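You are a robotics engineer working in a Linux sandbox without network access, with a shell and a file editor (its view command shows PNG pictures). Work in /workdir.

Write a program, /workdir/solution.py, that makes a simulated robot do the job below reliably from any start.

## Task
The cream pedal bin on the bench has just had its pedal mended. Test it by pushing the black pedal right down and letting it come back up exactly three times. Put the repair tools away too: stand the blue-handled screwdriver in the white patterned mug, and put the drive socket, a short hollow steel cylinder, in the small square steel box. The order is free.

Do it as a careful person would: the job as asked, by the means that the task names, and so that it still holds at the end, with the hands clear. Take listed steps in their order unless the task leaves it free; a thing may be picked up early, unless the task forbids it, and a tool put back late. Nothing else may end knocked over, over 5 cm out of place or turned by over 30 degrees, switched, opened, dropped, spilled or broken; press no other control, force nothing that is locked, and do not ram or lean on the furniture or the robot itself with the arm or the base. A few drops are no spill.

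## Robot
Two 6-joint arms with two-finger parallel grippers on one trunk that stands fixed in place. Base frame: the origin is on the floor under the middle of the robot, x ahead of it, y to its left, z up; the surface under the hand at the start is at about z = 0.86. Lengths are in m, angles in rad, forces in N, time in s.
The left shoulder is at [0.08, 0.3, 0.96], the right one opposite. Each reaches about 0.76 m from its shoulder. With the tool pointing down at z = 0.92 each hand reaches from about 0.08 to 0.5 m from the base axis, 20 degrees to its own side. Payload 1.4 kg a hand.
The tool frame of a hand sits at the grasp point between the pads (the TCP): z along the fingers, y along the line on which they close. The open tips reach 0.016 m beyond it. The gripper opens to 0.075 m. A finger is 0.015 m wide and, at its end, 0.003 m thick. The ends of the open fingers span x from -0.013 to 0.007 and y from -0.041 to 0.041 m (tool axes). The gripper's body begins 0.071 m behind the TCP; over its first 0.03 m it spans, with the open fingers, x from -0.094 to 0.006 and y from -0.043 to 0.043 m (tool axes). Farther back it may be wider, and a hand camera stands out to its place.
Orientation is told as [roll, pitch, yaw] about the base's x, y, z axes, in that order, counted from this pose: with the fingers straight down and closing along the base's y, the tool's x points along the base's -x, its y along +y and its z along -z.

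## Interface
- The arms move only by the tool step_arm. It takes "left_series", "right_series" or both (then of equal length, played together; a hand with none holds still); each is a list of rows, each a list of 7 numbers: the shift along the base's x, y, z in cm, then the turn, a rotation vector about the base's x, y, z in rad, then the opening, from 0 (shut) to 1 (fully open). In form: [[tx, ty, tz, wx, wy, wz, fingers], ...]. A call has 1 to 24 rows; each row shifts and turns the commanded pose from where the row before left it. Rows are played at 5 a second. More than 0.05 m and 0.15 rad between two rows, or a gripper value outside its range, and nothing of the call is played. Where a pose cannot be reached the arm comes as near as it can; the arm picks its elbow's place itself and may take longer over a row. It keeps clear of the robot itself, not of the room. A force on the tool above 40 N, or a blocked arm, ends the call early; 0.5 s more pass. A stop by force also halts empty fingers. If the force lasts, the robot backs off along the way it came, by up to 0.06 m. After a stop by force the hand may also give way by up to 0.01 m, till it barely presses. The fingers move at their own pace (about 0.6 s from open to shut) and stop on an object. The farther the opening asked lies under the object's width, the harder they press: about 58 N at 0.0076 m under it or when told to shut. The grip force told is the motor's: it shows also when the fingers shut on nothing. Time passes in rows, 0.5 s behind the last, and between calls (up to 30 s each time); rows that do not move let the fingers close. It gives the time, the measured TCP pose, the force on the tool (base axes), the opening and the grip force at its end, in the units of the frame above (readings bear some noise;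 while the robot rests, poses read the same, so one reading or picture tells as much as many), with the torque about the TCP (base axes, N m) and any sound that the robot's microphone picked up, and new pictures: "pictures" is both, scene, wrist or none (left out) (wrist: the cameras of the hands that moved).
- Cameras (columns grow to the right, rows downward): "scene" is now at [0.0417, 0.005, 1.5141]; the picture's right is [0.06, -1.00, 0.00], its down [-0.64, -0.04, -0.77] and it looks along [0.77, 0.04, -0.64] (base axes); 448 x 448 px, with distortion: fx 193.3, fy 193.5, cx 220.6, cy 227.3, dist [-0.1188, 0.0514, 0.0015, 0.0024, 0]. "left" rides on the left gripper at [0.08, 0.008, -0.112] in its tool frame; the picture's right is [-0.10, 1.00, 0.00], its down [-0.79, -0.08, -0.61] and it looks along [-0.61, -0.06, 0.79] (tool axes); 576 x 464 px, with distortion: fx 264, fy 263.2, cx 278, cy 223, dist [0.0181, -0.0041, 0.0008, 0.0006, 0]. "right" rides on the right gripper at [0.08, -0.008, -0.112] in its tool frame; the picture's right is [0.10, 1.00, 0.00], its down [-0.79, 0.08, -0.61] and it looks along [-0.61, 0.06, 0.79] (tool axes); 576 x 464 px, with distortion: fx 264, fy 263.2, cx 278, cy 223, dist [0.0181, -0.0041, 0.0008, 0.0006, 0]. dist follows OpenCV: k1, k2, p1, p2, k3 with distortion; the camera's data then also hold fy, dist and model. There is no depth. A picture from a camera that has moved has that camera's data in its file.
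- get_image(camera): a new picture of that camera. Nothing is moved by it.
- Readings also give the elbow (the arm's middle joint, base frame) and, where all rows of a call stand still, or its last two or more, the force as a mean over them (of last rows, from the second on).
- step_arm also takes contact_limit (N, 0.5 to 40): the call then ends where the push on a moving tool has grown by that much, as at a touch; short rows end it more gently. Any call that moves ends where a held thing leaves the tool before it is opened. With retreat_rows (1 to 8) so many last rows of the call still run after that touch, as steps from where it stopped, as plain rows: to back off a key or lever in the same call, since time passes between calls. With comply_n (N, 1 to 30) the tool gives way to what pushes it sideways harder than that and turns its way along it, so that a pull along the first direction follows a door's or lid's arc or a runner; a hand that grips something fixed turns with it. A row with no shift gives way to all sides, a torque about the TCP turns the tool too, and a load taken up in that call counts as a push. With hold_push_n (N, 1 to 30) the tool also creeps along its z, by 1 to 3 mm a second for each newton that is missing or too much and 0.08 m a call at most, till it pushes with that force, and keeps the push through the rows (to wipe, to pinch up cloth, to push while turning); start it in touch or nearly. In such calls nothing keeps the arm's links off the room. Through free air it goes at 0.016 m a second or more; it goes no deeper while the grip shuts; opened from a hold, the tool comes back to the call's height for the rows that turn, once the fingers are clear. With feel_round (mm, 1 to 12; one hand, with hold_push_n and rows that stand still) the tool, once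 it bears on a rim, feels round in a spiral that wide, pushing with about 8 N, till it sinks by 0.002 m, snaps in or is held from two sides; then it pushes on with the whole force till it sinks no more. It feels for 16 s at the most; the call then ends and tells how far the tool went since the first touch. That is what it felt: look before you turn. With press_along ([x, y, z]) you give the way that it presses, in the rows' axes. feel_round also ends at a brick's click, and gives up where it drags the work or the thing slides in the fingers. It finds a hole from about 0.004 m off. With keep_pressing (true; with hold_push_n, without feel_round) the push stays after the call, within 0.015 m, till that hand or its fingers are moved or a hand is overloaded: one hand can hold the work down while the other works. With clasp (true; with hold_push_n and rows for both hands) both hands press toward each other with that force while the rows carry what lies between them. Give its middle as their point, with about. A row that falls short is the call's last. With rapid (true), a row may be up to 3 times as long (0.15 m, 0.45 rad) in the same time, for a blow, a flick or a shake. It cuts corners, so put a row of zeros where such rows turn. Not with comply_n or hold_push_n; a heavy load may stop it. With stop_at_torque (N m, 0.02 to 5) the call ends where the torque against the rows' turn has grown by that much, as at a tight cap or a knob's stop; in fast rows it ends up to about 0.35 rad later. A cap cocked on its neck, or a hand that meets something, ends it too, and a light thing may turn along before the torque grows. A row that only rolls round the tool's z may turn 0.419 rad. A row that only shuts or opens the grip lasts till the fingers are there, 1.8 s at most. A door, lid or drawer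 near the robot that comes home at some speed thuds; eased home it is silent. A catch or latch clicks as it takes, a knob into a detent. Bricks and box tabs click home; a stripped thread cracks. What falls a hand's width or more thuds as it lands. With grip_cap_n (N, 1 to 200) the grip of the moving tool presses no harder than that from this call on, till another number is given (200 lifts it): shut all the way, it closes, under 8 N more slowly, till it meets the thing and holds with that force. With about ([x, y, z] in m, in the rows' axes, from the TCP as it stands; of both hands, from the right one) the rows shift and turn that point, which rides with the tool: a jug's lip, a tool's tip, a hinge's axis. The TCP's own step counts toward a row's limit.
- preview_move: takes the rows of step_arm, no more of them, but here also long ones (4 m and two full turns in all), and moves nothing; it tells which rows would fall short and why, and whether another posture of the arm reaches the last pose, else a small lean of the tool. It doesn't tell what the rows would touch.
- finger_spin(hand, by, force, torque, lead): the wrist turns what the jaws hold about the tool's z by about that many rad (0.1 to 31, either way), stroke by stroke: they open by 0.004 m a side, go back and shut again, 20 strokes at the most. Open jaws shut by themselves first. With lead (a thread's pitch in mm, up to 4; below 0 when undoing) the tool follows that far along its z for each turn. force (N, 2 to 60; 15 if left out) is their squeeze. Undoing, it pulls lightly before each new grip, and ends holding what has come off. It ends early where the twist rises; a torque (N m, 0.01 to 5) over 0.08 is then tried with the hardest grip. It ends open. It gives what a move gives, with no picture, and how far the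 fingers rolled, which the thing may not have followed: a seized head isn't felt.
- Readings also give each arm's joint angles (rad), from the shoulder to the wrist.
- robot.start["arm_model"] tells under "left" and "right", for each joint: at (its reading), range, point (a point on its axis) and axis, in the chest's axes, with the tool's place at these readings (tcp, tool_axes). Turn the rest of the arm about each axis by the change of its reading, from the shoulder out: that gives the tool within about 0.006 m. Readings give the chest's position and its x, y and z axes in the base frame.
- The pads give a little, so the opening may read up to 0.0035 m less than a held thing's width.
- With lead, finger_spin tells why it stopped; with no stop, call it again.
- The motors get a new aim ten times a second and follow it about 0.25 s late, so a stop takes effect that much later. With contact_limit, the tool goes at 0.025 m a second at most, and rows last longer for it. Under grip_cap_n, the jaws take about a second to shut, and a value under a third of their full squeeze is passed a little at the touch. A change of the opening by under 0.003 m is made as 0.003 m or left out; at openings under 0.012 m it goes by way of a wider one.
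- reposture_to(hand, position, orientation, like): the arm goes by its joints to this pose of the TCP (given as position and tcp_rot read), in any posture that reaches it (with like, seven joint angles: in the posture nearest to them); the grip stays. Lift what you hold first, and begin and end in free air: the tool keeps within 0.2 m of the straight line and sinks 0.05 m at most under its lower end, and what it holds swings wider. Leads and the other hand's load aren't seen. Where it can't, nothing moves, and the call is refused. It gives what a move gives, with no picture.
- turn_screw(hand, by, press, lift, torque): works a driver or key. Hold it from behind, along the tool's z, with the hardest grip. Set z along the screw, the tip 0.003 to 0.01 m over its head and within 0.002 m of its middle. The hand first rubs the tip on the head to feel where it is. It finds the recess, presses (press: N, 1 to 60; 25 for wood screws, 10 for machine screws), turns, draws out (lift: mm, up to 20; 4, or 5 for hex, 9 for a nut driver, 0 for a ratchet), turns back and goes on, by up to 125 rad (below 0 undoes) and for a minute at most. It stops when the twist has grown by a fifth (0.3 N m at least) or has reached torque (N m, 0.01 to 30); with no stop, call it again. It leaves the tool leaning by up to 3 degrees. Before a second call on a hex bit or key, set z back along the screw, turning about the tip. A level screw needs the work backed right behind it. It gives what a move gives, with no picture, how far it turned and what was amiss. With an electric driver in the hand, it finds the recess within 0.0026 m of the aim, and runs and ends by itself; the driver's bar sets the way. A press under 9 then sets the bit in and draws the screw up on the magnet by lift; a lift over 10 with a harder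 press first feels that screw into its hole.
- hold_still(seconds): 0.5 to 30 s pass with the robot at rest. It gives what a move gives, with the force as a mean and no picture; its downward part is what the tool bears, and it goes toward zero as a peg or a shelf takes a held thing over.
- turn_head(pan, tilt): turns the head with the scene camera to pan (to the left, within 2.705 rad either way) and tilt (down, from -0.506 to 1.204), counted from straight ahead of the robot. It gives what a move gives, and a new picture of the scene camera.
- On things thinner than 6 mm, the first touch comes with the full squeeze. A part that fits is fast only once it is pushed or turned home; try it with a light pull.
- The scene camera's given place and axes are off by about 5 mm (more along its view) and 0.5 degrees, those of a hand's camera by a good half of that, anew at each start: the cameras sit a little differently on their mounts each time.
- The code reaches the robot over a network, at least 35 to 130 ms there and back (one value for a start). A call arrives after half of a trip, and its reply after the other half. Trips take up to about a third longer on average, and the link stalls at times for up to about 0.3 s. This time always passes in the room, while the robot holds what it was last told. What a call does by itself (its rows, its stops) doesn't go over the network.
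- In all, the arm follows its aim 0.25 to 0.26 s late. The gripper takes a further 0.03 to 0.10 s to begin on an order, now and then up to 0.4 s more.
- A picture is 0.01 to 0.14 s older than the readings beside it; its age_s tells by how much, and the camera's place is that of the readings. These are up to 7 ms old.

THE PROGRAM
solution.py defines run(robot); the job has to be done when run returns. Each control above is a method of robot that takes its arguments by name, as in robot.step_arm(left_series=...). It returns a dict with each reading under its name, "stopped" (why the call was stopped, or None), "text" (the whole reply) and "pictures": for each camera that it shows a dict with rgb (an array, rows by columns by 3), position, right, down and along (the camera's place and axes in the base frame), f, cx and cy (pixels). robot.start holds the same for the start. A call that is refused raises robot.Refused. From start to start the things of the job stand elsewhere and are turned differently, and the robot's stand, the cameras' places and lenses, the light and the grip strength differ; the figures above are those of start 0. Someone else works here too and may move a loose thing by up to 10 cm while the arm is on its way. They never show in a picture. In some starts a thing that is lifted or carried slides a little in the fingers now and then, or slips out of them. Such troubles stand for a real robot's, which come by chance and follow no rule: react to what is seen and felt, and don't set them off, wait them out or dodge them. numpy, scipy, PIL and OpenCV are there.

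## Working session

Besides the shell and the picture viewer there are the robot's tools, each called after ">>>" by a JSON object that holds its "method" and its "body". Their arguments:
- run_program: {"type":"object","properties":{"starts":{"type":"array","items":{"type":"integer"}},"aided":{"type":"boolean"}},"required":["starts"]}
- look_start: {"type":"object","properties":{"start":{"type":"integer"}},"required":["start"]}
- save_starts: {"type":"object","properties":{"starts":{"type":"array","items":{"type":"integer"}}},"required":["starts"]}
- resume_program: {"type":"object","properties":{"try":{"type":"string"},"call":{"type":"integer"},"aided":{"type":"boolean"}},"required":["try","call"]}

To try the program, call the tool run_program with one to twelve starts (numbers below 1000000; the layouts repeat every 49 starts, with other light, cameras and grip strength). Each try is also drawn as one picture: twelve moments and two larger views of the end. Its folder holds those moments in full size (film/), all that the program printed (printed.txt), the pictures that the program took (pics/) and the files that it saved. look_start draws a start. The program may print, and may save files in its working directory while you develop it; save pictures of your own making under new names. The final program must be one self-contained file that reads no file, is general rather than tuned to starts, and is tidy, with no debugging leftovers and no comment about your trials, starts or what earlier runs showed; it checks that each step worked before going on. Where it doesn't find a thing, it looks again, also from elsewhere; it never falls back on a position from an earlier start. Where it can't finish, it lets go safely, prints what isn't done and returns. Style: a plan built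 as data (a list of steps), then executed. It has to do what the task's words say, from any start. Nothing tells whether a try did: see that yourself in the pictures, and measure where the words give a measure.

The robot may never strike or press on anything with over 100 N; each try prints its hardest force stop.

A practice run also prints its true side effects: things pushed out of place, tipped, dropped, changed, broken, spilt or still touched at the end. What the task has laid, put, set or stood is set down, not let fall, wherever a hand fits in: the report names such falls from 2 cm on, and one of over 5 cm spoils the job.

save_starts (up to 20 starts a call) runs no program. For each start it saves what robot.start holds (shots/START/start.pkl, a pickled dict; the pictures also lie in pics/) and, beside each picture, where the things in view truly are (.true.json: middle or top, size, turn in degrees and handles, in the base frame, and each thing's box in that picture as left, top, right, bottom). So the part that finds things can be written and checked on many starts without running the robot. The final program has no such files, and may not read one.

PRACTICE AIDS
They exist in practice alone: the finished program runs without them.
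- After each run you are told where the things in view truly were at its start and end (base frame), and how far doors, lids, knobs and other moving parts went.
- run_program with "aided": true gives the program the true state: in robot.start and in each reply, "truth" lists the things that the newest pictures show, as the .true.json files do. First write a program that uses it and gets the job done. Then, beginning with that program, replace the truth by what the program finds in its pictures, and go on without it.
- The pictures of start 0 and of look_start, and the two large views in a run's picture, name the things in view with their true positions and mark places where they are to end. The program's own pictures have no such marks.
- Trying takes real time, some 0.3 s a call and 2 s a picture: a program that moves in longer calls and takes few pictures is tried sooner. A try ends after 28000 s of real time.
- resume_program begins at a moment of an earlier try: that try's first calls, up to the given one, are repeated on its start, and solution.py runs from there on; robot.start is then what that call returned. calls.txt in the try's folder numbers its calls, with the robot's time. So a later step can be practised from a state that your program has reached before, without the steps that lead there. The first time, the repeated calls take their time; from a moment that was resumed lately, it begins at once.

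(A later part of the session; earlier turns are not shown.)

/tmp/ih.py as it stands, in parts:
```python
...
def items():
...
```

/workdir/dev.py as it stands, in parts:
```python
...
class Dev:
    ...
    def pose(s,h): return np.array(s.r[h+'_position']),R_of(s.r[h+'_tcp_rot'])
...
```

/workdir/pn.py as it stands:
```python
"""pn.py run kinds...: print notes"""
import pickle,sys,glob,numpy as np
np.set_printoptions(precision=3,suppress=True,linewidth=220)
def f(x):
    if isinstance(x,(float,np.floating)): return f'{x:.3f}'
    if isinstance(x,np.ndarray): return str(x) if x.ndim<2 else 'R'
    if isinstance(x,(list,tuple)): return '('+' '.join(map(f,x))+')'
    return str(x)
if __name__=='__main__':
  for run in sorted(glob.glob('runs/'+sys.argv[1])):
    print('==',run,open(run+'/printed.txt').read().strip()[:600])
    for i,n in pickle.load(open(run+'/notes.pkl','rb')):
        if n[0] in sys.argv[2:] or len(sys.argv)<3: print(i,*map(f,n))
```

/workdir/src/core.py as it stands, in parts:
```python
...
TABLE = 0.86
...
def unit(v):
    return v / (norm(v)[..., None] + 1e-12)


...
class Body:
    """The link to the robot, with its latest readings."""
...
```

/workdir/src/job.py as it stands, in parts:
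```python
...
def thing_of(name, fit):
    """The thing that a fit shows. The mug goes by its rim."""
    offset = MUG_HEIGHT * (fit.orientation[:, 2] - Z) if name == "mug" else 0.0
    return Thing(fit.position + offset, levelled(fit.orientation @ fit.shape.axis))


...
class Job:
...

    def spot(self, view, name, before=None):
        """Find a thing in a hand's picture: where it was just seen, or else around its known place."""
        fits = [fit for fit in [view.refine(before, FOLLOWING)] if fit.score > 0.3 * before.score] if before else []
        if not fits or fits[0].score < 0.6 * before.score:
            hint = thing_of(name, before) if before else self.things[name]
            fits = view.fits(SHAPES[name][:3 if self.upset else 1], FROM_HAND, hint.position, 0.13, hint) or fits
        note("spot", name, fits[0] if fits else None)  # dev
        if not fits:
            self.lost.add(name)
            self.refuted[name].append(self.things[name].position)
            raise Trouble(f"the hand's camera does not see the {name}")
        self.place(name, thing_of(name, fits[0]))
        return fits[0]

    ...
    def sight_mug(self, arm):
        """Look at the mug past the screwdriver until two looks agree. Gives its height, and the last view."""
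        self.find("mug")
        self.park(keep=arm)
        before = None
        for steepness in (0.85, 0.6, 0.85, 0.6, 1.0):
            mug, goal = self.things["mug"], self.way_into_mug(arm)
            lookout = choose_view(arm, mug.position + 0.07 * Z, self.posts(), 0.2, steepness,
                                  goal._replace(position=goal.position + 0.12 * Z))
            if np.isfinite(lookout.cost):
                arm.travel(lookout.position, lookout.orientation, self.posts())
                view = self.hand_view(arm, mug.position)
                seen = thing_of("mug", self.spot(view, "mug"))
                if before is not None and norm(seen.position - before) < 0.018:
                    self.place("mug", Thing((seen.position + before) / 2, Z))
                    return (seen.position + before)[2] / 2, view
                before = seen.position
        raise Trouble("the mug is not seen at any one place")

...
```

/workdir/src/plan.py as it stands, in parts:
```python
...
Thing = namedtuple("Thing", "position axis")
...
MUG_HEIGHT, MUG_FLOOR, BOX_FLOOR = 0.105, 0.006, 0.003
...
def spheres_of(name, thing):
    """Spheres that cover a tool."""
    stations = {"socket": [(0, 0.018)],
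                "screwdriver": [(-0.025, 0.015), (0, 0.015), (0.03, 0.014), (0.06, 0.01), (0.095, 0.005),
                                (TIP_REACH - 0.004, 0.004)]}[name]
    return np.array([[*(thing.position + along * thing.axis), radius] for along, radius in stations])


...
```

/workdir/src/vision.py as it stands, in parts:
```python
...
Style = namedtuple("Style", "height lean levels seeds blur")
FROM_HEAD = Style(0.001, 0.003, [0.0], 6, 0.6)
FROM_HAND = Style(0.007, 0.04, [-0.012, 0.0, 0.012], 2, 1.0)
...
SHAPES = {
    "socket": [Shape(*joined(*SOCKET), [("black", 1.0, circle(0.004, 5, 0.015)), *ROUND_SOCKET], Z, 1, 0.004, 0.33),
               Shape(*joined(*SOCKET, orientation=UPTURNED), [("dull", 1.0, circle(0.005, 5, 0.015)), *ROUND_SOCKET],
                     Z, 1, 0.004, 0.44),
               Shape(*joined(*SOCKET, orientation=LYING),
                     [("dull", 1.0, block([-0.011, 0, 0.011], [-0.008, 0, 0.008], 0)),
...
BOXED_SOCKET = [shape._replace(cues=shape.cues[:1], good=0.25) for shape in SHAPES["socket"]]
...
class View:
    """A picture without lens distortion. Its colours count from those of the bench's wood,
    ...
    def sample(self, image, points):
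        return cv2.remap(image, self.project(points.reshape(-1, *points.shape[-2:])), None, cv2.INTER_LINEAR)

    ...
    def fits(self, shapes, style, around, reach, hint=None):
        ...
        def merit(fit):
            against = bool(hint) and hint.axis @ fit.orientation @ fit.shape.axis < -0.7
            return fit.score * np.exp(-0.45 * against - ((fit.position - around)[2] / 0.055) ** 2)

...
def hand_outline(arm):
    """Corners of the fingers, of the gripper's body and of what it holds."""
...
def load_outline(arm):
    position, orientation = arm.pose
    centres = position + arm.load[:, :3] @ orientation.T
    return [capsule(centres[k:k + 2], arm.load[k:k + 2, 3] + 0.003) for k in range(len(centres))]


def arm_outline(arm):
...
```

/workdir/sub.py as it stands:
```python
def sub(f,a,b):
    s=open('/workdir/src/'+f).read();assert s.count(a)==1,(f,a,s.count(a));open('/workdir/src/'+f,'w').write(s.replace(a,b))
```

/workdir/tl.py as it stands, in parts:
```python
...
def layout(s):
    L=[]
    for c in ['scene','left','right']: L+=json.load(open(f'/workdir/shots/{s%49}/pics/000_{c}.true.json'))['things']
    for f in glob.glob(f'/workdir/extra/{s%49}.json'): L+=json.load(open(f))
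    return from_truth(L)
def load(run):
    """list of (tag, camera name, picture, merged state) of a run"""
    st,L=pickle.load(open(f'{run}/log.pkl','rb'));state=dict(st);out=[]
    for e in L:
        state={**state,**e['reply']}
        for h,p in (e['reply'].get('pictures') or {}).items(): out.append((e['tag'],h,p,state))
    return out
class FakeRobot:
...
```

View /workdir/viz/a.png

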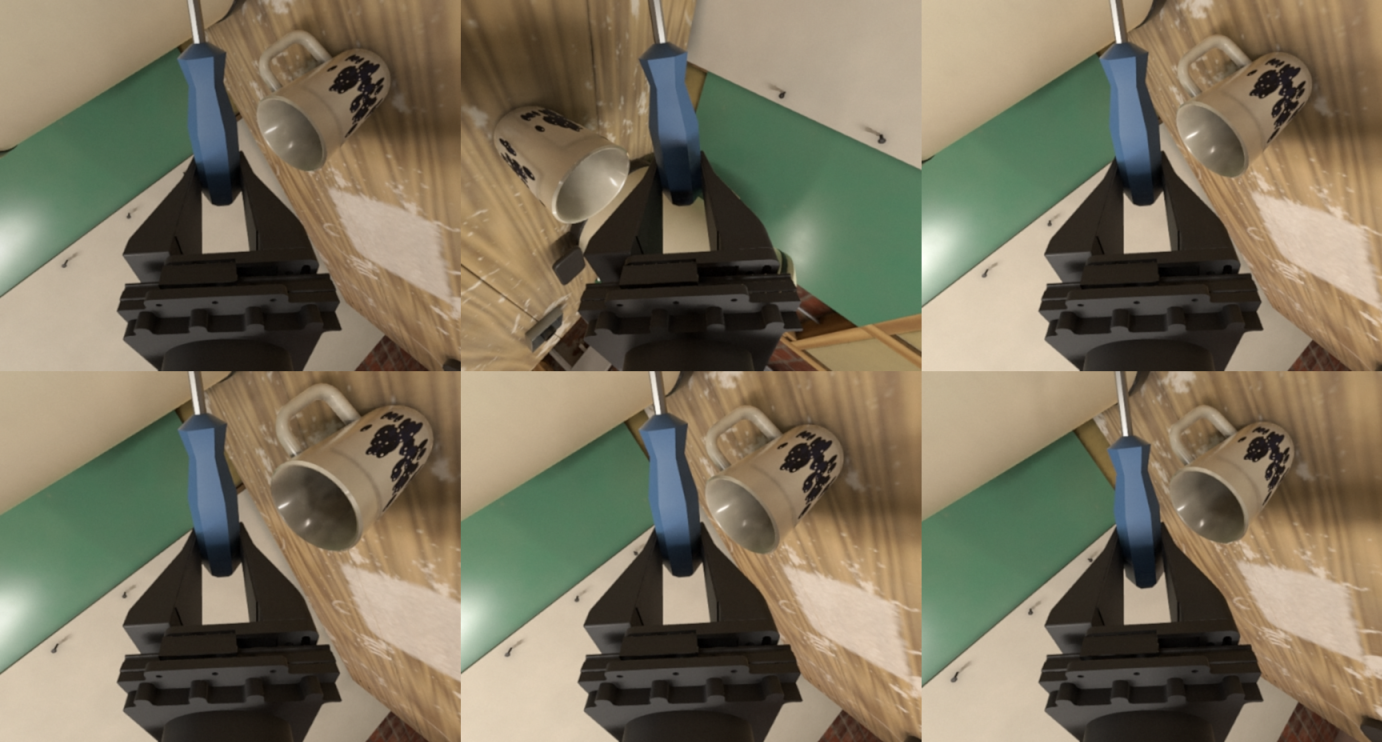

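```bash
cd /workdir; export OMP_NUM_THREADS=1; cat > /tmp/m1.py <<'E'
import sys;sys.path.insert(0,'/workdir')
from tl import *
from vision import *
from job import thing_of
from PIL import Image
np.set_printoptions(precision=3,suppress=True,linewidth=220)
for n in (125,129,133,135,137,169,171):
    f=f'runs/035_start1016/pics/{n}_left';p=json.load(open(f+'.json'));p['rgb']=np.array(Image.open(f+'.png').convert('RGB'))
    m=np.array([0.712,0.161,0.86]);v=View(p,m,0.1,[])
    fits=v.fits(SHAPES['mug'],FROM_HAND,m,0.13,Thing(m,Z))
    print(n,np.array(p['position']),[(round(x.score,2),thing_of('mug',x).position) for x in fits[:3]])
E
python /tmp/m1.py; cat > /tmp/m2.py <<'E'
import sys;sys.path.insert(0,'/workdir')
from tl import *
np.set_printoptions(precision=0,suppress=True,linewidth=220)
for run in sorted(glob.glob('/workdir/runs/03[0-4]*')):
    try: N=pickle.load(open(run+'/notes.pkl','rb'))
    except: continue
    s=int(run.split('start')[1]);T=layout(s)
    if 'mug' in T: print(run[-13:],*[(n[2][1]+MUG_HEIGHT*(n[2][2][:,2]-Z)-T['mug'].position)*1000 for i,n in N if n[:2]==['spot','mug'] and n[2]])
E
python /tmp/m2.py
```

```text
125 [0.528 0.08  1.093] [(np.float64(0.4), array([0.739, 0.167, 0.879])), (np.float64(0.35), array([0.755, 0.174, 0.865])), (np.float64(0.34), array([0.766, 0.179, 0.857]))]
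129 [0.618 0.323 1.099] [(np.float64(0.44), array([0.713, 0.154, 0.889])), (np.float64(0.34), array([0.716, 0.147, 0.882])), (np.float64(0.32), array([0.719, 0.141, 0.878]))]
133 [0.532 0.077 1.088] [(np.float64(0.37), array([0.746, 0.166, 0.873])), (np.float64(0.34), array([0.746, 0.165, 0.872])), (np.float64(0.48), array([0.717, 0.156, 0.897]))]
135 [0.565 0.08  1.089] [(np.float64(0.31), array([0.73 , 0.166, 0.892])), (np.float64(0.29), array([0.728, 0.16 , 0.895])), (np.float64(0.21), array([0.756, 0.177, 0.882]))]
137 [0.539 0.079 1.078] [(np.float64(0.38), array([0.734, 0.164, 0.882])), (np.float64(0.35), array([0.745, 0.168, 0.874])), (np.float64(0.31), array([0.751, 0.168, 0.868]))]
169 [0.552 0.08  1.109] [(np.float64(0.4), array([0.727, 0.159, 0.894])), (np.float64(0.4), array([0.726, 0.158, 0.895])), (np.float64(0.29), array([0.74 , 0.165, 0.88 ]))]
171 [0.546 0.077 1.087] [(np.float64(0.41), array([0.715, 0.157, 0.883])), (np.float64(0.41), array([0.715, 0.157, 0.883])), (np.float64(0.41), array([0.715, 0.158, 0.883]))]
030_start1006 [ 4. 11. 11.] [ 3.  9. 15.]
030_start1007 [15. -8.  0.] [15. -7.  2.]
030_start1012 [ 4.  1. -2.] [ 2. -0. -2.]
030_start1021 [ 6. -2.  9.] [ 4. -2. 12.]
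030_start1023 [ 2.  0. 11.] [-0. -1. 13.]
/030_start980 [10. -2. 16.] [11. -5. 14.]
/030_start986 [8. 1. 4.] [6. 5. 5.]
/030_start987 [ 6.  9. -1.] [ 7.  8. -3.]
/030_start988 [7. 4. 2.] [6. 4. 3.]
/030_start992 [ 3. -1. -3.] [ 4. -1. -6.]
/030_start993 [10.  1.  9.] [ 8. -1.  9.]
/030_start996 [ 9. -5. 30.] [-0. -6. 33.]
031_start1000 [ 2. -2.  3.] [ 1. -3.  4.]
031_start1001 [-1.  9. 21.] [ 0.  4. 21.]
/031_start981 [ 10.   8. -18.] [ 10.   8. -20.]
/031_start983 [ -6.   7. -13.] [  7.  -6. -13.] [  8.  -4. -16.]
/031_start984 [ 0.  1. 20.] [-2.  3. 12.]
/031_start989 [ 9. -0.  3.] [ 1. -2.  1.]
/031_start990 [ 0.  7. 11.] [-5. -4.  8.]
/031_start991 [ 6. -4. 10.] [ 4. -5. 12.]
/031_start994 [  2.   3. -15.] [ -2.   1. -16.]
/031_start995 [ 3.  5. -1.] [-1.  7. -7.]
/031_start997 [ 7. -3. -6.] [ 6. -1. -6.] [ 6.  0. -6.] [ 7. -1. -7.] [ 6. -3. -6.] [ 7.  0. -7.] [ 6. -3. -6.] [ 6. -1. -6.] [ 6.  1. -7.] [ 7. -1. -6.]
/031_start998
032_start1002 [ 1.  3. -5.] [-0.  4. -8.]
032_start1003 [7. 1. 3.] [4. 0. 1.]
032_start1004 [2. 0. 3.] [ 2. -3.  7.]
032_start1005 [ 6. -3. -7.] [ 1. -2. -7.]
032_start1009 [ 1. -3. 16.] [-1.  0. 17.]
032_start1010 [ 4. -2. -1.] [ 3. -3. -0.]
032_start1011 [ 4. -4. -5.] [ 3.  4. -3.]
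032_start1014 [10. -5.  7.] [11.  0. 10.]
032_start1015 [ 1. -0.  7.] [ 0. -0.  8.]
/032_start995 [ 5.  4. -1.] [14.  6. -2.]
/032_start997 [ 6. -3. -6.] [ 6. -1. -5.]
/032_start998 [3. 7. 0.] [ 1.  5. -2.]
033_start1016 [14. -5. 34.] [21.  2. 20.]
033_start1017 [-2. -1.  7.] [-7. -3.  9.]
033_start1018 [-0. -2. 16.] [ 2. -1. 17.]
033_start1019 [ 6. -3. 17.] [ 3.  1. 18.]
033_start1020 [-3. 17.  9.] [ 1.  8. -0.]
033_start1022 [ 7. -4.  4.] [16.  2. -6.]
033_start1025 [4. 2. 7.] [ 0.  5. 10.]
033_start1027 [ 2. -4. 16.] [ 1. -0. 16.]
033_start1028 [ 4. -0. 11.] [ 4. -1.  9.]
3_start288461 [ 6. -4. 14.] [ 4. -4. 15.]
3_start500123 [ 0.  2. 17.] [ 0.  1. 18.]
3_start731907 [ 0. -0.  8.] [-1. -4.  9.]
034_start1000 [2. 0. 2.] [ 1. -2.  4.]
034_start1001 [-1.  8. 21.] [-1.  5. 21.]
034_start1016 [13. -4. 34.] [21.  5. 22.]
/034_start981 [  9.   9. -19.] [ 10.   7. -19.]
/034_start983 [-11.   6.  -7.] [  7.  -3. -12.] [  5.  -8. -13.]
/034_start984 [ 2.  1. 20.] [-4.  3. 11.]
/034_start989 [ 8. -2.  3.] [ 1. -2.  1.]
/034_start990 [ 1.  7. 10.]
/034_start991 [ 6. -4.  9.] [ 4. -4. 10.]
/034_start994
```

```bash
cd /workdir; export OMP_NUM_THREADS=1 OPENBLAS_NUM_THREADS=1; python - <<'E'
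from sub import sub
sub('vision.py','''((fit.position - around)[2] / 0.055) ** 2)''','''((fit.position - around)[2] / (8 * style.height)) ** 2)''')
E
grep -n "FOLLOWING\|FROM_HEAD\|FROM_HAND" src/*.py; cat > /tmp/m3.py <<'E'
import sys;sys.path.insert(0,'/workdir')
from tl import *
from vision import *
from job import thing_of
import time
np.set_printoptions(precision=0,suppress=True,linewidth=220)
V=[FROM_HAND,Style(0.014,0.04,[-0.015,0.01,0.035],2,1.0),Style(0.02,0.04,[-0.005,0.025],2,1.0)]
runs=sorted(glob.glob('/workdir/runs/03[0-3]*/log.pkl'))[int(sys.argv[1])::2]
for run in runs:
    run=run[:-8];N=pickle.load(open(run+'/notes.pkl','rb'));st,L=pickle.load(open(run+'/log.pkl','rb'))
    s=int(run.split('start')[1]);T=layout(s);state=dict(st)
    calls=[i for i,n in N if n[:2]==['spot','mug']][:3];out=[[] for v in V]
    for i,e in enumerate(L):
        state.update(e['reply'])
        if i+1 in calls:
            (h,p),=e['reply']['pictures'].items();arm=[a for a in Body(FakeRobot(state)).arms if a.name==h][0]
            hold=[n[5] for k,n in N if n[0]=='grasp' and k<i][-1];hold=Thing(np.array(hold[0])*[1,0,1],unit(np.array(hold[1])*[1,0,1]));arm.load=spheres_of('screwdriver',hold)
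            m=T['mug'].position+[0.005,-0.005,0];v=View(p,m,0.1,hand_outline(arm)+load_outline(arm))
            for o,sty in zip(out,V):
                f=v.fits(SHAPES['mug'],sty,m,0.13,Thing(m,Z))
                o.append((f[0].score,(thing_of('mug',f[0]).position-T['mug'].position)*1000) if f else (0,np.full(3,999.)))
    print(run[-13:],' | '.join(' '.join(f'{a:.2f}{b}' for a,b in o) for o in out),flush=True)
    pickle.dump(out,open(f'/tmp/m3_{run[-13:].strip("/")}.pkl','wb'))
E
(python /tmp/m3.py 0 > /tmp/m3a.txt &  python /tmp/m3.py 1 > /tmp/m3b.txt; wait); cat /tmp/m3a.txt /tmp/m3b.txt
```

```text
src/job.py:77:            for fit in view.fits(SHAPES[name][:1], FROM_HEAD, around, reach):
src/job.py:116:            for fit in view.fits(SHAPES[name], FROM_HAND, point, 0.28)[:1]:
src/job.py:134:        fits = [fit for fit in [view.refine(before, FOLLOWING)] if fit.score > 0.3 * before.score] if before else []
src/job.py:137:            fits = view.fits(SHAPES[name][:3 if self.upset else 1], FROM_HAND, hint.position, 0.13, hint) or fits
src/job.py:271:        fits = view.fits(BOXED_SOCKET, FOLLOWING, self.spot(view, "box").position + (BOX_FLOOR + 0.015) * Z, 0.028)
src/vision.py:13:FROM_HEAD = Style(0.001, 0.003, [0.0], 6, 0.6)
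src/vision.py:14:FROM_HAND = Style(0.007, 0.04, [-0.012, 0.0, 0.012], 2, 1.0)
src/vision.py:15:FOLLOWING = Style(0.005, 0.025, [0.0], 3, 1.0)
030_start1006 0.48[ 4. 11. 11.] 0.47[ 3.  9. 15.] | 0.48[ 4. 11. 12.] 0.47[ 3.  9. 15.] | 0.48[ 4. 11. 12.] 0.47[ 3.  9. 15.]
030_start1012 0.39[ 3.  1. -2.] 0.49[ 2.  0. -2.] | 0.40[ 3.  1. -1.] 0.49[ 2.  0. -3.] | 0.40[ 4.  1. -2.] 0.49[ 2.  0. -2.]
030_start1023 0.45[ 1.  1. 12.] 0.48[-1. -2. 14.] | 0.45[ 2.  1. 12.] 0.47[-1. -2. 13.] | 0.44[ 2.  1. 12.] 0.47[ 0. -1. 13.]
/030_start986 0.52[9. 1. 4.] 0.52[6. 5. 5.] | 0.52[8. 1. 5.] 0.52[6. 5. 5.] | 0.52[9. 2. 5.] 0.52[6. 5. 5.]
/030_start988 0.48[7. 5. 2.] 0.47[7. 5. 2.] | 0.48[6. 4. 3.] 0.47[6. 4. 3.] | 0.48[7. 4. 2.] 0.47[6. 5. 3.]
/030_start993 0.40[9. 1. 9.] 0.48[10. -1.  8.] | 0.40[ 9.  1. 10.] 0.48[6. 1. 9.] | 0.40[9. 0. 8.] 0.48[ 9. -1.  9.]
031_start1000 0.36[ 2. -2.  3.] 0.50[ 1. -2.  4.] | 0.36[ 3. -2.  3.] 0.50[ 1. -3.  4.] | 0.34[ 1. -2.  5.] 0.50[ 1. -3.  5.]
/031_start981 0.46[ 11.   7. -20.] 0.45[  9.   8. -19.] | 0.45[ 10.   7. -19.] 0.42[ 13.   5. -23.] | 0.46[ 10.   7. -20.] 0.45[  9.   9. -19.]
/031_start984 0.47[ 2.  1. 20.] 0.46[-2.  2. 12.] | 0.48[ 0.  1. 21.] 0.46[-3.  3. 13.] | 0.48[ 1.  1. 20.] 0.46[-2.  3. 13.]
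/031_start990 0.32[ 1.  7. 10.] 0.34[-7. -7. 11.] | 0.33[ 1.  7. 10.] 0.33[-7. -6. 10.] | 0.32[ 1.  6. 10.] 0.32[-10.  -9.  12.]
/031_start994 0.43[  2.   3. -15.] 0.42[ -1.   1. -17.] | 0.43[  1.   3. -15.] 0.42[ -1.   1. -17.] | 0.44[  2.   3. -16.] 0.42[ -1.   1. -17.]
032_start1002 0.31[ 3.  3. -7.] 0.38[-1.  4. -7.] | 0.31[ 3.  2. -8.] 0.39[-0.  4. -8.] | 0.31[ 2.  3. -6.] 0.38[-0.  4. -8.]
032_start1004 0.32[2. 0. 3.] 0.48[ 2. -3.  8.] | 0.32[1. 1. 4.] 0.48[ 2. -3.  7.] | 0.32[1. 0. 3.] 0.48[ 2. -3.  7.]
032_start1009 0.55[-0. -3. 17.] 0.54[-0.  0. 17.] | 0.55[-1. -2. 18.] 0.54[-1.  0. 17.] | 0.55[-1. -2. 18.] 0.54[-1.  0. 17.]
032_start1011 0.44[ 3. -4. -5.] 0.26[ 3.  4. -3.] | 0.44[ 4. -4. -5.] 0.26[ 3.  5. -2.] | 0.44[ 4. -4. -5.] 0.25[ 4.  3. -3.]
032_start1015 0.48[ 1. -0.  7.] 0.47[ 0. -0.  7.] | 0.48[ 1. -0.  7.] 0.47[ 0. -0.  7.] | 0.48[ 1. -0.  7.] 0.47[ 0. -0.  7.]
/032_start997 0.56[ 6. -3. -6.] 0.48[ 6. -1. -6.] | 0.56[ 5. -2. -5.] 0.48[ 7. -1. -6.] | 0.56[ 5. -3. -5.] 0.47[ 6. -1. -5.]
033_start1016 0.40[14. -5. 34.] 0.48[ 5. -5. 33.] | 0.40[14. -5. 34.] 0.49[ 5. -6. 33.] | 0.40[13. -5. 35.] 0.48[ 4. -6. 34.]
033_start1018 0.49[-0. -1. 17.] 0.41[ 2. -1. 17.] | 0.49[-0. -1. 17.] 0.41[ 2. -2. 18.] | 0.49[-1. -1. 17.] 0.41[ 2. -2. 17.]
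033_start1020 0.24[-4. 17.  9.] 0.29[-1.  9.  1.] | 0.25[-3. 17.  8.] 0.29[ 0.  8. -0.] | 0.26[-3. 17.  9.] 0.27[-8. 15.  6.]
033_start1025 0.30[ 7. -0.  5.] 0.35[ 1.  5. 10.] | 0.29[7. 1. 5.] 0.36[ 0.  5. 10.] | 0.28[2. 4. 9.] 0.32[ 1.  5. 10.]
033_start1028 0.51[ 4. -0. 10.] 0.51[ 4. -1. 10.] | 0.52[ 3. -0. 11.] 0.51[ 3. -1. 11.] | 0.51[ 4. -0. 11.] 0.51[ 3. -1. 11.]
3_start500123 0.53[ 0.  2. 17.] 0.54[ 0.  1. 18.] | 0.53[ 0.  1. 17.] 0.54[-0.  1. 19.] | 0.53[ 0.  2. 18.] 0.54[-0.  1. 18.]
030_start1007 0.38[15. -8.  0.] 0.43[15. -7.  2.] | 0.38[15. -8.  0.] 0.43[15. -7.  2.] | 0.38[15. -8.  0.] 0.43[15. -7.  2.]
030_start1021 0.30[ 6. -1.  9.] 0.35[ 4. -2. 12.] | 0.30[ 6. -1.  9.] 0.35[ 5. -1. 12.] | 0.29[ 6. -1.  9.] 0.35[ 4. -1. 13.]
/030_start980 0.38[10. -2. 15.] 0.43[11. -5. 14.] | 0.38[10. -2. 16.] 0.42[10. -3. 15.] | 0.38[10. -2. 16.] 0.43[10. -4. 15.]
/030_start987 0.46[ 7.  9. -2.] 0.52[ 7.  8. -3.] | 0.46[ 7.  9. -2.] 0.52[ 7.  8. -3.] | 0.46[ 6.  9. -1.] 0.52[ 6.  8. -3.]
/030_start992 0.50[ 3. -2. -2.] 0.50[ 3. -2. -5.] | 0.51[ 3. -3. -1.] 0.50[ 4. -1. -5.] | 0.50[ 3. -2. -3.] 0.50[ 3. -2. -5.]
/030_start996 0.47[ 8. -6. 31.] 0.47[ 0. -6. 32.] | 0.48[ 7. -6. 32.] 0.47[-1. -6. 33.] | 0.48[ 7. -6. 32.] 0.47[-0. -6. 33.]
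031_start1001 0.40[ 1.  8. 19.] 0.53[-1.  5. 21.] | 0.40[-2.  9. 22.] 0.53[-1.  5. 21.] | 0.41[-1.  9. 21.] 0.51[-1.  5. 21.]
/031_start983 0.33[ -7.   6. -12.] 0.39[  5.  -6. -11.] 0.45[  9.  -5. -16.] | 0.33[ -6.   6. -13.] 0.39[  5.  -5. -12.] 0.44[  8.  -4. -15.] | 0.33[ -5.   7. -14.] 0.39[  5.  -6. -11.] 0.45[  9.  -5. -16.]
/031_start989 0.33[ 8. -1.  3.] 0.48[ 1. -1.  2.] | 0.33[ 7. -0.  4.] 0.49[ 1. -1.  1.] | 0.33[ 8. -0.  4.] 0.49[ 2. -1.  1.]
/031_start991 0.32[ 7. -5.  8.] 0.45[ 4. -6. 11.] | 0.33[ 5. -3. 12.] 0.45[ 4. -5. 12.] | 0.31[ 4. -4. 13.] 0.45[ 3. -5. 12.]
/031_start998  |  | 
032_start1003 0.44[8. 2. 2.] 0.51[ 3. -0.  1.] | 0.44[8. 1. 2.] 0.50[3. 0. 1.] | 0.44[8. 2. 2.] 0.50[ 3. -1.  1.]
032_start1005 0.37[ 6. -3. -8.] 0.48[ 1. -2. -8.] | 0.37[ 7. -4. -9.] 0.48[ 1. -2. -8.] | 0.37[ 7. -4. -8.] 0.48[ 1. -2. -7.]
032_start1010 0.33[ 4. -2. -2.] 0.46[ 4. -3. -1.] | 0.31[ 4. -2. -2.] 0.46[ 3. -3. -0.] | 0.31[ 4. -2. -1.] 0.46[ 3. -3. -1.]
032_start1014 0.46[10. -5.  7.] 0.51[10.  0. 10.] | 0.46[10. -5.  7.] 0.51[11.  0. 10.] | 0.46[10. -5.  7.] 0.51[11.  0. 11.]
/032_start995 0.33[ 5.  4. -1.] 0.45[14.  6. -2.] | 0.33[ 5.  4. -1.] 0.45[14.  6. -3.] | 0.33[ 5.  4. -1.] 0.44[13.  6. -2.]
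/032_start998 0.33[ 3.  7. -0.] 0.47[ 1.  5. -2.] | 0.31[ 3.  8. -0.] 0.47[ 1.  5. -2.] | 0.32[ 3.  7. -0.] 0.47[ 1.  5. -2.]
033_start1017 0.44[-3. -1.  7.] 0.44[-7. -4. 10.] | 0.44[-2. -0.  7.] 0.44[-8. -4. 10.] | 0.44[-3. -0.  8.] 0.44[-8. -4. 10.]
033_start1019 0.43[ 7. -3. 17.] 0.48[ 2.  0. 18.] | 0.43[ 6. -3. 17.] 0.48[ 3.  1. 19.] | 0.42[ 6. -2. 17.] 0.48[ 3.  1. 18.]
033_start1022 0.41[ 7. -4.  3.] 0.32[13.  1. -4.] | 0.42[ 7. -4.  3.] 0.31[ 8. -3.  0.] | 0.41[ 7. -4.  3.] 0.32[ 7. -3.  1.]
033_start1027 0.33[ 2. -3. 15.] 0.48[ 1. -1. 16.] | 0.33[ 2. -3. 16.] 0.49[ 1. -0. 16.] | 0.33[ 2. -3. 16.] 0.49[ 2. -0. 15.]
3_start288461 0.42[ 6. -4. 14.] 0.49[ 5. -3. 15.] | 0.42[ 6. -4. 14.] 0.50[ 3. -4. 16.] | 0.42[ 6. -4. 14.] 0.50[ 4. -3. 16.]
3_start731907 0.46[ 1. -1.  7.] 0.48[-1. -4.  9.] | 0.46[ 0. -1.  8.] 0.48[-1. -3.  9.] | 0.46[ 1. -1.  7.] 0.48[-2. -3. 10.]
```

```bash
cd /workdir; export OMP_NUM_THREADS=1 OPENBLAS_NUM_THREADS=1; python - <<'E'
from sub import sub
sub('vision.py','''((fit.position - around)[2] / (8 * style.height)) ** 2)''','''((fit.position - around)[2] / (0.02 + 5 * style.height)) ** 2)''')
sub('vision.py','''FOLLOWING = Style(''','''AT_A_STRETCH = Style(0.02, 0.04, [-0.005, 0.025], 2, 1.0)
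FOLLOWING = Style(''')
sub('job.py','''    def spot(self, view, name, before=None):''','''    def spot(self, view, name, before=None, style=FROM_HAND):''')
sub('job.py','''if self.upset else 1], FROM_HAND, hint.position''','''if self.upset else 1], style, hint.position''')
sub('job.py','''self.spot(view, "mug"))''','''self.spot(view, "mug", style=AT_A_STRETCH))''')
E
sed -i 's/FROM_HAND,m/AT_A_STRETCH,m/' /tmp/m1.py; python /tmp/m1.py
```

```text
125 [0.528 0.08  1.093] [(np.float64(0.47), array([0.716, 0.159, 0.897])), (np.float64(0.46), array([0.717, 0.159, 0.897])), (np.float64(0.47), array([0.716, 0.158, 0.898]))]
129 [0.618 0.323 1.099] [(np.float64(0.44), array([0.713, 0.156, 0.89 ])), (np.float64(0.44), array([0.714, 0.154, 0.889])), (np.float64(0.43), array([0.714, 0.154, 0.889]))]
133 [0.532 0.077 1.088] [(np.float64(0.49), array([0.716, 0.155, 0.898])), (np.float64(0.48), array([0.717, 0.155, 0.897])), (np.float64(0.48), array([0.718, 0.156, 0.896]))]
135 [0.565 0.08  1.089] [(np.float64(0.38), array([0.718, 0.159, 0.894])), (np.float64(0.33), array([0.729, 0.167, 0.894]))]
137 [0.539 0.079 1.078] [(np.float64(0.48), array([0.715, 0.156, 0.897])), (np.float64(0.48), array([0.716, 0.156, 0.897])), (np.float64(0.48), array([0.714, 0.155, 0.898]))]
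169 [0.552 0.08  1.109] [(np.float64(0.41), array([0.724, 0.157, 0.896])), (np.float64(0.41), array([0.725, 0.158, 0.896])), (np.float64(0.41), array([0.725, 0.157, 0.896]))]
171 [0.546 0.077 1.087] [(np.float64(0.42), array([0.714, 0.158, 0.884])), (np.float64(0.41), array([0.714, 0.157, 0.884])), (np.float64(0.4), array([0.715, 0.159, 0.883]))]
```

```bash
cd /workdir; export OMP_NUM_THREADS=1; diff -r keep/src_035 src -x __pycache__; for s in 981 984 989 991; do python pn.py 034_start$s glance spot choice higher grasp boxed | grep -v "pedal\|mug\|screwdriver" | sed -n 1,40p | cut -c1-170; done
```

```text
diff -r -x __pycache__ keep/src_035/job.py src/job.py
132c132
<     def spot(self, view, name, before=None):
---
>     def spot(self, view, name, before=None, style=FROM_HAND):
137c137
<             fits = view.fits(SHAPES[name][:3 if self.upset else 1], FROM_HAND, hint.position, 0.13, hint) or fits
---
>             fits = view.fits(SHAPES[name][:3 if self.upset else 1], style, hint.position, 0.13, hint) or fits
294c294
<                 seen = thing_of("mug", self.spot(view, "mug"))
---
>                 seen = thing_of("mug", self.spot(view, "mug", style=AT_A_STRETCH))
diff -r -x __pycache__ keep/src_035/vision.py src/vision.py
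14a15
> AT_A_STRETCH = Style(0.02, 0.04, [-0.005, 0.025], 2, 1.0)
254c255
<             return fit.score * np.exp(-0.45 * against - ((fit.position - around)[2] / 0.055) ** 2)
---
>             return fit.score * np.exp(-0.45 * against - ((fit.position - around)[2] / (0.02 + 5 * style.height)) ** 2)
== runs/034_start981 MIMIC slip 23 [ 0.5973 -0.2926  0.9671]
put the socket in the box: stopped: the held thing has left the tool
put the socket in the box: no hand can grasp the socket
put the socket in the box: no hand can grasp the socket
put the socket in the box: no hand can grasp the socket
put the socket in the box: no hand can grasp the socket
MIMIC slip 157 [0.5741 0.1786 1.0428]
Not done: put the socket in the box
4 glance box (0.345 [ 0.629 -0.293  0.86 ] R 0)
4 glance socket (0.630 [ 0.466 -0.279  0.875] R 0)
5 glance box (0.349 [ 0.629 -0.293  0.86 ] R 0)
5 glance socket (0.629 [ 0.467 -0.279  0.875] R 0)
5 choice socket (0.396 right [ 0.462 -0.279  0.883] R)
7 spot socket (0.580 [ 0.46  -0.286  0.873] R 0)
9 spot socket (0.528 [ 0.458 -0.286  0.874] R 0)
17 higher socket -0.001
18 grasp socket [ 0.454 -0.286  0.882] [ 0.455 -0.286  0.875] [ 0.454 -0.286  0.874] ([-0.003  0.     0.004] [-0.539  0.    -0.842])
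22 choice box (0.073 right [ 0.625 -0.293  0.88 ] R)
31 glance box (0.268 [ 0.629 -0.293  0.86 ] R 0)
31 glance socket None
33 glance box (0.285 [ 0.625 -0.294  0.86 ] R 0)
33 glance socket None
35 glance box (0.290 [ 0.632 -0.294  0.86 ] R 0)
35 glance socket None
39 glance box (0.254 [ 0.628 -0.293  0.86 ] R 0)
39 glance socket None
42 glance socket None
45 glance socket None
48 spot socket (0.304 [0.698 0.153 0.86 ] R 2)
52 glance box (0.272 [ 0.628 -0.293  0.86 ] R 0)
52 glance socket None
54 glance box (0.275 [ 0.625 -0.294  0.86 ] R 0)
54 glance socket None
56 glance box (0.292 [ 0.632 -0.294  0.86 ] R 0)
56 glance socket None
58 spot socket (0.316 [0.692 0.152 0.863] R 2)
63 glance box (0.271 [ 0.627 -0.293  0.86 ] R 0)
63 glance socket None
65 glance box (0.284 [ 0.625 -0.294  0.86 ] R 0)
65 glance socket None
== runs/034_start984 MIMIC slip 26 [ 0.5305 -0.3982  0.9122]
put the socket in the box: stopped: the held thing has left the tool
put the socket in the box: no hand can grasp the socket
put the socket in the box: no hand can grasp the socket
put the socket in the box: no hand can grasp the socket
put the socket in the box: no hand can grasp the socket
MIMIC slip 182 [0.4197 0.0941 0.8997]
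Not done: put the socket in the box
4 glance box (0.431 [ 0.548 -0.418  0.859] R 0)
4 glance socket (0.620 [ 0.535 -0.12   0.875] R 0)
5 glance box (0.430 [ 0.547 -0.417  0.86 ] R 0)
5 glance socket (0.621 [ 0.536 -0.12   0.875] R 0)
5 choice socket (0.220 right [ 0.531 -0.122  0.881] R)
7 spot socket (0.614 [ 0.517 -0.104  0.878] R 0)
9 spot socket (0.697 [ 0.516 -0.106  0.879] R 0)
18 higher socket -0.001
19 grasp socket [ 0.512 -0.108  0.885] [ 0.511 -0.106  0.88 ] [ 0.512 -0.106  0.875] ([-0.004 -0.002  0.004] [-0.357  0.007 -0.934])
23 choice box (0.085 right [ 0.544 -0.414  0.881] R)
25 spot box (0.520 [ 0.539 -0.403  0.859] R 0)
34 glance box (0.362 [ 0.544 -0.416  0.86 ] R 0)
34 glance socket None
36 glance box (0.380 [ 0.546 -0.414  0.86 ] R 0)
36 glance socket None
38 glance box (0.344 [ 0.543 -0.419  0.86 ] R 0)
38 glance socket None
42 glance box (0.349 [ 0.544 -0.417  0.86 ] R 0)
42 glance socket None
45 glance socket None
48 glance socket None
51 spot socket (0.377 [0.822 0.137 0.871] R 2)
55 glance box (0.364 [ 0.543 -0.417  0.86 ] R 0)
55 glance socket None
57 glance box (0.381 [ 0.546 -0.414  0.86 ] R 0)
57 glance socket None
59 glance box (0.338 [ 0.542 -0.418  0.86 ] R 0)
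59 glance socket None
61 spot socket (0.359 [0.838 0.136 0.862] R 2)
66 glance box (0.349 [ 0.545 -0.416  0.86 ] R 0)
66 glance socket None
68 glance box (0.387 [ 0.546 -0.413  0.86 ] R 0)
== runs/034_start989 MIMIC slip 23 [ 0.4873 -0.1672  0.9728]
put the socket in the box: stopped: the held thing has left the tool
put the socket in the box: the fingers did not get the socket
put the socket in the box: the right hand is stopped 0.022 m too high
put the socket in the box: the right hand is stopped 0.022 m too high
put the socket in the box: the fingers did not get the socket
MIMIC slip 197 [0.5475 0.2575 1.0722]
Not done: put the socket in the box
4 glance box (0.415 [ 0.536 -0.216  0.86 ] R 0)
4 glance socket (0.625 [ 0.42  -0.1    0.875] R 0)
5 glance box (0.422 [ 0.535 -0.215  0.86 ] R 0)
5 glance socket (0.623 [ 0.42  -0.1    0.875] R 0)
5 choice socket (0.007 right [ 0.416 -0.102  0.881] R)
7 spot socket (0.516 [ 0.422 -0.091  0.875] R 0)
9 spot socket (0.573 [ 0.419 -0.093  0.875] R 0)
15 higher socket 0.003
18 grasp socket [ 0.415 -0.096  0.882] [ 0.415 -0.095  0.882] [ 0.409 -0.098  0.879] ([-0.001 -0.     0.003] [-0.293  0.004 -0.956])
22 choice box (-0.083 right [ 0.534 -0.216  0.881] R)
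31 glance box (0.366 [ 0.546 -0.224  0.86 ] R 0)
31 glance socket None
33 glance box (0.352 [ 0.544 -0.224  0.86 ] R 0)
33 glance socket None
35 glance box (0.365 [ 0.548 -0.224  0.86 ] R 0)
35 glance socket None
37 spot socket (0.381 [ 0.485 -0.202  0.874] R 2)
37 choice socket (5.734 right [ 0.481 -0.206  0.881] R)
39 spot socket (0.445 [ 0.489 -0.213  0.877] R 2)
41 spot socket (0.460 [ 0.487 -0.216  0.876] R 2)
47 higher socket 0.023
50 grasp socket [ 0.484 -0.22   0.882] [ 0.464 -0.24   0.889] [ 0.463 -0.243  0.891] ([-0.017 -0.001 -0.005] [-0.955  0.002  0.296])
57 glance box (0.365 [ 0.546 -0.224  0.86 ] R 0)
57 glance socket None
59 glance box (0.351 [ 0.545 -0.224  0.86 ] R 0)
59 glance socket None
61 glance box (0.381 [ 0.548 -0.224  0.86 ] R 0)
61 glance socket None
63 spot socket (0.391 [ 0.485 -0.203  0.874] R 2)
63 choice socket (7.909 right [ 0.481 -0.206  0.881] R)
65 spot socket (0.454 [ 0.49  -0.212  0.874] R 2)
67 spot socket (0.477 [ 0.488 -0.217  0.876] R 2)
== runs/034_start991 MIMIC slip 25 [ 0.4609 -0.1653  0.9283]
put the socket in the box: stopped: the held thing has left the tool
put the socket in the box: no hand can grasp the socket
put the socket in the box: no hand can grasp the socket
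put the socket in the box: no hand can grasp the socket
put the socket in the box: the hand's camera does not see the socket
MIMIC slip 165 [0.4022 0.1647 0.8861]
Not done: put the socket in the box
4 glance box (0.445 [ 0.454 -0.158  0.86 ] R 0)
4 glance socket (0.626 [ 0.428 -0.035  0.875] R 0)
5 glance box (0.435 [ 0.454 -0.158  0.86 ] R 0)
5 glance socket (0.626 [ 0.428 -0.035  0.875] R 0)
5 choice socket (-0.015 right [ 0.424 -0.038  0.881] R)
7 spot socket (0.547 [ 0.442 -0.037  0.874] R 0)
9 spot socket (0.549 [ 0.442 -0.032  0.871] R 0)
15 higher socket 0.006
18 grasp socket [ 0.438 -0.035  0.877] [ 0.437 -0.036  0.88 ] [ 0.433 -0.04   0.877] ([-0.001  0.001  0.003] [-0.227 -0.002 -0.974])
22 choice box (-0.062 right [ 0.452 -0.159  0.881] R)
24 spot box (0.308 [ 0.469 -0.162  0.859] R 0)
33 glance box (0.451 [ 0.453 -0.156  0.86 ] R 0)
33 glance socket None
35 glance box (0.482 [ 0.451 -0.158  0.86 ] R 0)
35 glance socket None
37 glance box (0.454 [ 0.455 -0.154  0.86 ] R 0)
37 glance socket None
41 glance box (0.447 [ 0.454 -0.156  0.86 ] R 0)
41 glance socket None
44 glance box (0.450 [ 0.453 -0.156  0.86 ] R 0)
44 glance socket None
48 glance box (0.394 [ 0.454 -0.156  0.86 ] R 0)
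48 glance socket None
50 spot socket (0.312 [0.682 0.338 0.878] R 2)
54 glance box (0.451 [ 0.453 -0.156  0.86 ] R 0)
54 glance socket None
56 glance box (0.477 [ 0.451 -0.158  0.859] R 0)
56 glance socket None
58 glance box (0.462 [ 0.454 -0.154  0.86 ] R 0)
58 glance socket None
60 spot socket (0.337 [0.717 0.371 0.867] R 2)
65 glance box (0.452 [ 0.453 -0.156  0.86 ] R 0)
```

```bash
cd /workdir; export OMP_NUM_THREADS=1 OPENBLAS_NUM_THREADS=1; cat > /tmp/m4.py <<'E'
import sys;sys.path.insert(0,'/workdir')
from tl import *
from vision import *
from job import thing_of
np.set_printoptions(precision=0,suppress=True,linewidth=220)
runs=sorted(glob.glob('/workdir/runs/03[0-3]*/log.pkl'))[int(sys.argv[1])::2]
for run in runs:
    run=run[:-8];N=pickle.load(open(run+'/notes.pkl','rb'));st,L=pickle.load(open(run+'/log.pkl','rb'));state=dict(st)
    c=[i for i,n in N if n[:2]==['choice','mug']]
    if not c: continue
    was=[n[2] for i,n in N if n[:2]==['glance','mug'] and i<=c[0] and n[2]][-1]
    for i,e in enumerate(L):
        state.update(e['reply'])
        if i>=c[0] and e['control']=='get_image' and e['args']['camera']=='scene':
            p=e['reply']['pictures']['scene'];arms=Body(FakeRobot(state)).arms
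            hold=[n[5] for k,n in N if n[0]=='grasp' and k<i][-1];hold=Thing(np.array(hold[0])*[1,0,1],unit(np.array(hold[1])*[1,0,1]))
            max(arms,key=lambda a:a.pose[0][0]).load=spheres_of('screwdriver',hold)
            v=View(p,0.55*X+TABLE*Z,0.35,[x for a in arms for x in arm_outline(a)])
            seen=v.sample(v.seen,was[1]+SHAPES['mug'][0].edges[:,0]).mean()
            f=v.fits(SHAPES['mug'],FROM_HEAD,was[1],0.13)
            print(run[-13:],f'seen {seen:.2f} was {was[0]:.2f}',(f'{f[0].score:.2f}',(f[0].position-was[1])*1000) if f else None,flush=True);break
E
(python /tmp/m4.py 0 > /tmp/m3a.txt &  python /tmp/m4.py 1 > /tmp/m3b.txt; wait); cat /tmp/m3a.txt /tmp/m3b.txt
```

```text
030_start1006 seen 0.42 was 0.29 None
030_start1012 seen 0.97 was 0.37 ('0.22', array([ 1.,  0., -0.]))
030_start1023 seen 0.99 was 0.23 None
/030_start986 seen 0.98 was 0.29 ('0.31', array([-2., -1.,  0.]))
/030_start988 seen 0.98 was 0.28 ('0.20', array([-3.,  2.,  0.]))
/030_start993 seen 1.00 was 0.35 ('0.19', array([ 1., -1., -0.]))
031_start1000 seen 0.96 was 0.22 None
/031_start981 seen 0.97 was 0.33 ('0.21', array([-1., -2., -0.]))
/031_start984 seen 0.99 was 0.25 ('0.21', array([ 1., -3., -1.]))
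/031_start990 seen 1.00 was 0.18 None
/031_start994 seen 0.98 was 0.27 ('0.20', array([ 0., -0., -0.]))
032_start1002 seen 0.95 was 0.26 None
032_start1004 seen 0.99 was 0.38 ('0.19', array([  59., -128.,   -0.]))
032_start1009 seen 1.00 was 0.39 ('0.18', array([ 4.,  2., -0.]))
032_start1011 seen 0.98 was 0.29 ('0.29', array([-1., -1., -0.]))
032_start1015 seen 0.98 was 0.33 None
/032_start997 seen 0.85 was 0.36 ('0.20', array([-2., -6., -0.]))
033_start1016 seen 1.00 was 0.25 None
033_start1018 seen 0.97 was 0.37 None
033_start1020 seen 0.99 was 0.22 ('0.28', array([-2., -1., -0.]))
033_start1025 seen 1.00 was 0.24 None
033_start1028 seen 0.99 was 0.31 ('0.23', array([ 9., -0., -0.]))
3_start500123 seen 0.99 was 0.37 None
030_start1007 seen 0.97 was 0.22 ('0.21', array([-4.,  2.,  0.]))
030_start1021 seen 0.92 was 0.24 None
/030_start980 seen 1.00 was 0.30 ('0.25', array([-3., -3.,  0.]))
/030_start987 seen 1.00 was 0.29 ('0.25', array([ 2., -2., -0.]))
/030_start992 seen 0.93 was 0.19 ('0.17', array([-3., -5., -0.]))
/030_start996 seen 0.95 was 0.33 ('0.17', array([6., 0., 0.]))
031_start1001 seen 0.99 was 0.24 None
/031_start983 seen 0.87 was 0.26 ('0.22', array([ 0., -1., -0.]))
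/031_start989 seen 0.97 was 0.34 None
/031_start991 seen 1.00 was 0.29 None
032_start1003 seen 0.99 was 0.34 None
032_start1005 seen 0.93 was 0.27 None
032_start1010 seen 0.96 was 0.37 None
032_start1014 seen 1.00 was 0.35 None
/032_start995 seen 0.98 was 0.35 ('0.18', array([ 1., -0.,  0.]))
/032_start998 seen 0.98 was 0.22 ('0.16', array([ 2., -4.,  0.]))
033_start1017 seen 0.98 was 0.34 ('0.17', array([10., -9.,  0.]))
033_start1019 seen 1.00 was 0.32 ('0.16', array([-1., -2., -0.]))
033_start1022 seen 0.99 was 0.30 ('0.21', array([ 5., -0., -0.]))
033_start1027 seen 1.00 was 0.23 ('0.23', array([ 2.,  2., -0.]))
3_start288461 seen 0.96 was 0.23 ('0.21', array([ 0.,  1., -0.]))
3_start731907 seen 0.98 was 0.24 None
```

```bash
cd /workdir; export OMP_NUM_THREADS=1 OPENBLAS_NUM_THREADS=1; cat > /tmp/b1.py <<'E'
"""boxed-socket check on empty and full boxes"""
import sys;sys.path.insert(0,'/workdir')
from tl import *
from vision import *
np.set_printoptions(precision=0,suppress=True,linewidth=220)
runs=sorted(glob.glob('/workdir/runs/03[0-3]*/log.pkl'))[int(sys.argv[1])::2]
B=[s._replace(good=0.05) for s in BOXED_SOCKET]
for run in runs:
    run=run[:-8];N=pickle.load(open(run+'/notes.pkl','rb'));st,L=pickle.load(open(run+'/log.pkl','rb'));state=dict(st)
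    c={i:n[2] for i,n in N if n[:2]==['spot','box'] and n[2]};full=[i for i,n in N if n[0]=='boxed'];o=[]
    for i,e in enumerate(L):
        state.update(e['reply'])
        if i+1 in c:
            (h,p),=e['reply']['pictures'].items();arm=[a for a in Body(FakeRobot(state)).arms if a.name==h][0]
            if i+1 not in full: arm.load=np.array([[0,0,0.004,0.018]])
            v=View(p,c[i+1][1],0.1,hand_outline(arm)+load_outline(arm))
            f=v.fits(B,FOLLOWING,c[i+1][1]+0.018*Z,0.028)
            o.append(('FULL' if i+1 in full else 'empty')+(f' {f[0].score:.2f}/{[k for k,s in enumerate(B) if s is f[0].shape][0]}' if f else ' -'))
    print(run[-13:],*o,sep=' | ',flush=True)
E
(python /tmp/b1.py 0 > /tmp/b1a.txt &  python /tmp/b1.py 1 > /tmp/b1b.txt; wait); cat /tmp/b1a.txt /tmp/b1b.txt
```

```text
030_start1006 | empty 0.56/2 | empty 0.45/2 | FULL 0.51/2
030_start1012 | empty 0.43/2 | empty 0.43/2 | FULL 0.57/1
030_start1023 | empty 0.24/2 | empty 0.26/2 | FULL 0.61/0
/030_start986 | empty 0.36/2 | empty 0.31/2 | FULL 0.58/1
/030_start988 | empty 0.43/2 | empty 0.47/2 | FULL 0.64/0
/030_start993 | empty 0.26/1 | empty 0.27/2 | FULL 0.61/0
031_start1000 | empty 0.31/2 | empty 0.38/2 | FULL 0.63/0
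/031_start981 | empty 0.29/2 | empty 0.22/2 | FULL 0.57/0
/031_start984 | empty 0.54/2 | empty 0.37/2 | FULL 0.60/0
/031_start990 | empty 0.32/2 | empty 0.25/2 | FULL 0.61/1
/031_start994 | empty 0.38/2 | empty 0.45/2 | empty 0.37/2 | empty 0.40/2 | FULL 0.57/1
032_start1002 | empty 0.29/2 | empty 0.24/2 | FULL 0.65/0
032_start1004 | empty 0.31/2 | empty 0.22/1 | FULL 0.63/1
032_start1009 | empty 0.28/2 | empty 0.28/2 | FULL 0.61/1
032_start1011 | empty 0.29/2 | empty 0.21/1 | FULL 0.67/0
032_start1015 | empty 0.20/2 | empty 0.24/1 | FULL 0.62/1
/032_start997 | empty 0.23/2 | empty 0.19/1 | FULL 0.55/0
033_start1016 | empty 0.39/2 | empty 0.35/2 | FULL 0.49/1
033_start1018 | empty 0.39/2 | empty 0.42/2 | FULL 0.62/0
033_start1020 | empty 0.19/1 | empty 0.23/1 | FULL 0.65/0
033_start1025 | empty 0.33/2 | empty 0.30/2 | FULL 0.63/0
033_start1028 | empty 0.27/2 | empty 0.32/2 | FULL 0.59/0
3_start500123 | empty 0.42/2 | empty 0.37/2 | FULL 0.62/0
030_start1007 | empty 0.49/2 | empty 0.53/2 | FULL 0.58/1
030_start1021 | empty 0.26/1 | empty 0.27/1 | FULL 0.64/0
/030_start980 | empty 0.50/2 | empty 0.53/2 | FULL 0.59/0
/030_start987 | empty 0.27/2 | empty 0.26/1 | FULL 0.62/1
/030_start992 | empty 0.33/2 | empty 0.35/2 | FULL 0.69/0
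/030_start996 | empty 0.37/2 | empty 0.33/2 | FULL 0.64/0
031_start1001 | empty 0.40/2 | empty 0.32/2 | FULL 0.58/0
/031_start983 | empty 0.36/2 | empty 0.30/2 | FULL 0.59/0
/031_start989 | empty 0.43/2 | empty 0.46/2 | FULL 0.59/0
/031_start991 | empty 0.38/2 | empty 0.33/2 | FULL 0.56/1
/031_start998 | empty 0.42/2 | empty 0.28/2 | FULL 0.59/0
032_start1003 | empty 0.36/2 | empty 0.33/2 | FULL 0.61/1
032_start1005 | empty 0.38/2 | empty 0.54/2 | FULL 0.61/1
032_start1010 | empty 0.39/2 | empty 0.39/2 | FULL 0.62/0
032_start1014 | empty 0.37/2 | empty 0.29/2 | FULL 0.61/1
/032_start995 | empty 0.30/2 | empty 0.21/1 | FULL 0.58/1
/032_start998 | empty 0.44/2 | empty 0.28/2 | FULL 0.60/1
033_start1017 | empty 0.30/2 | empty 0.24/2 | FULL 0.65/0
033_start1019 | empty 0.35/2 | empty 0.36/2 | FULL 0.61/0
033_start1022 | empty 0.30/2 | empty 0.22/2 | FULL 0.57/0
033_start1027 | empty 0.30/2 | empty 0.31/2 | FULL 0.62/0
3_start288461 | empty 0.37/2 | empty 0.35/2 | FULL 0.63/1
3_start731907 | empty 0.30/2 | empty 0.26/2 | FULL 0.61/0
```

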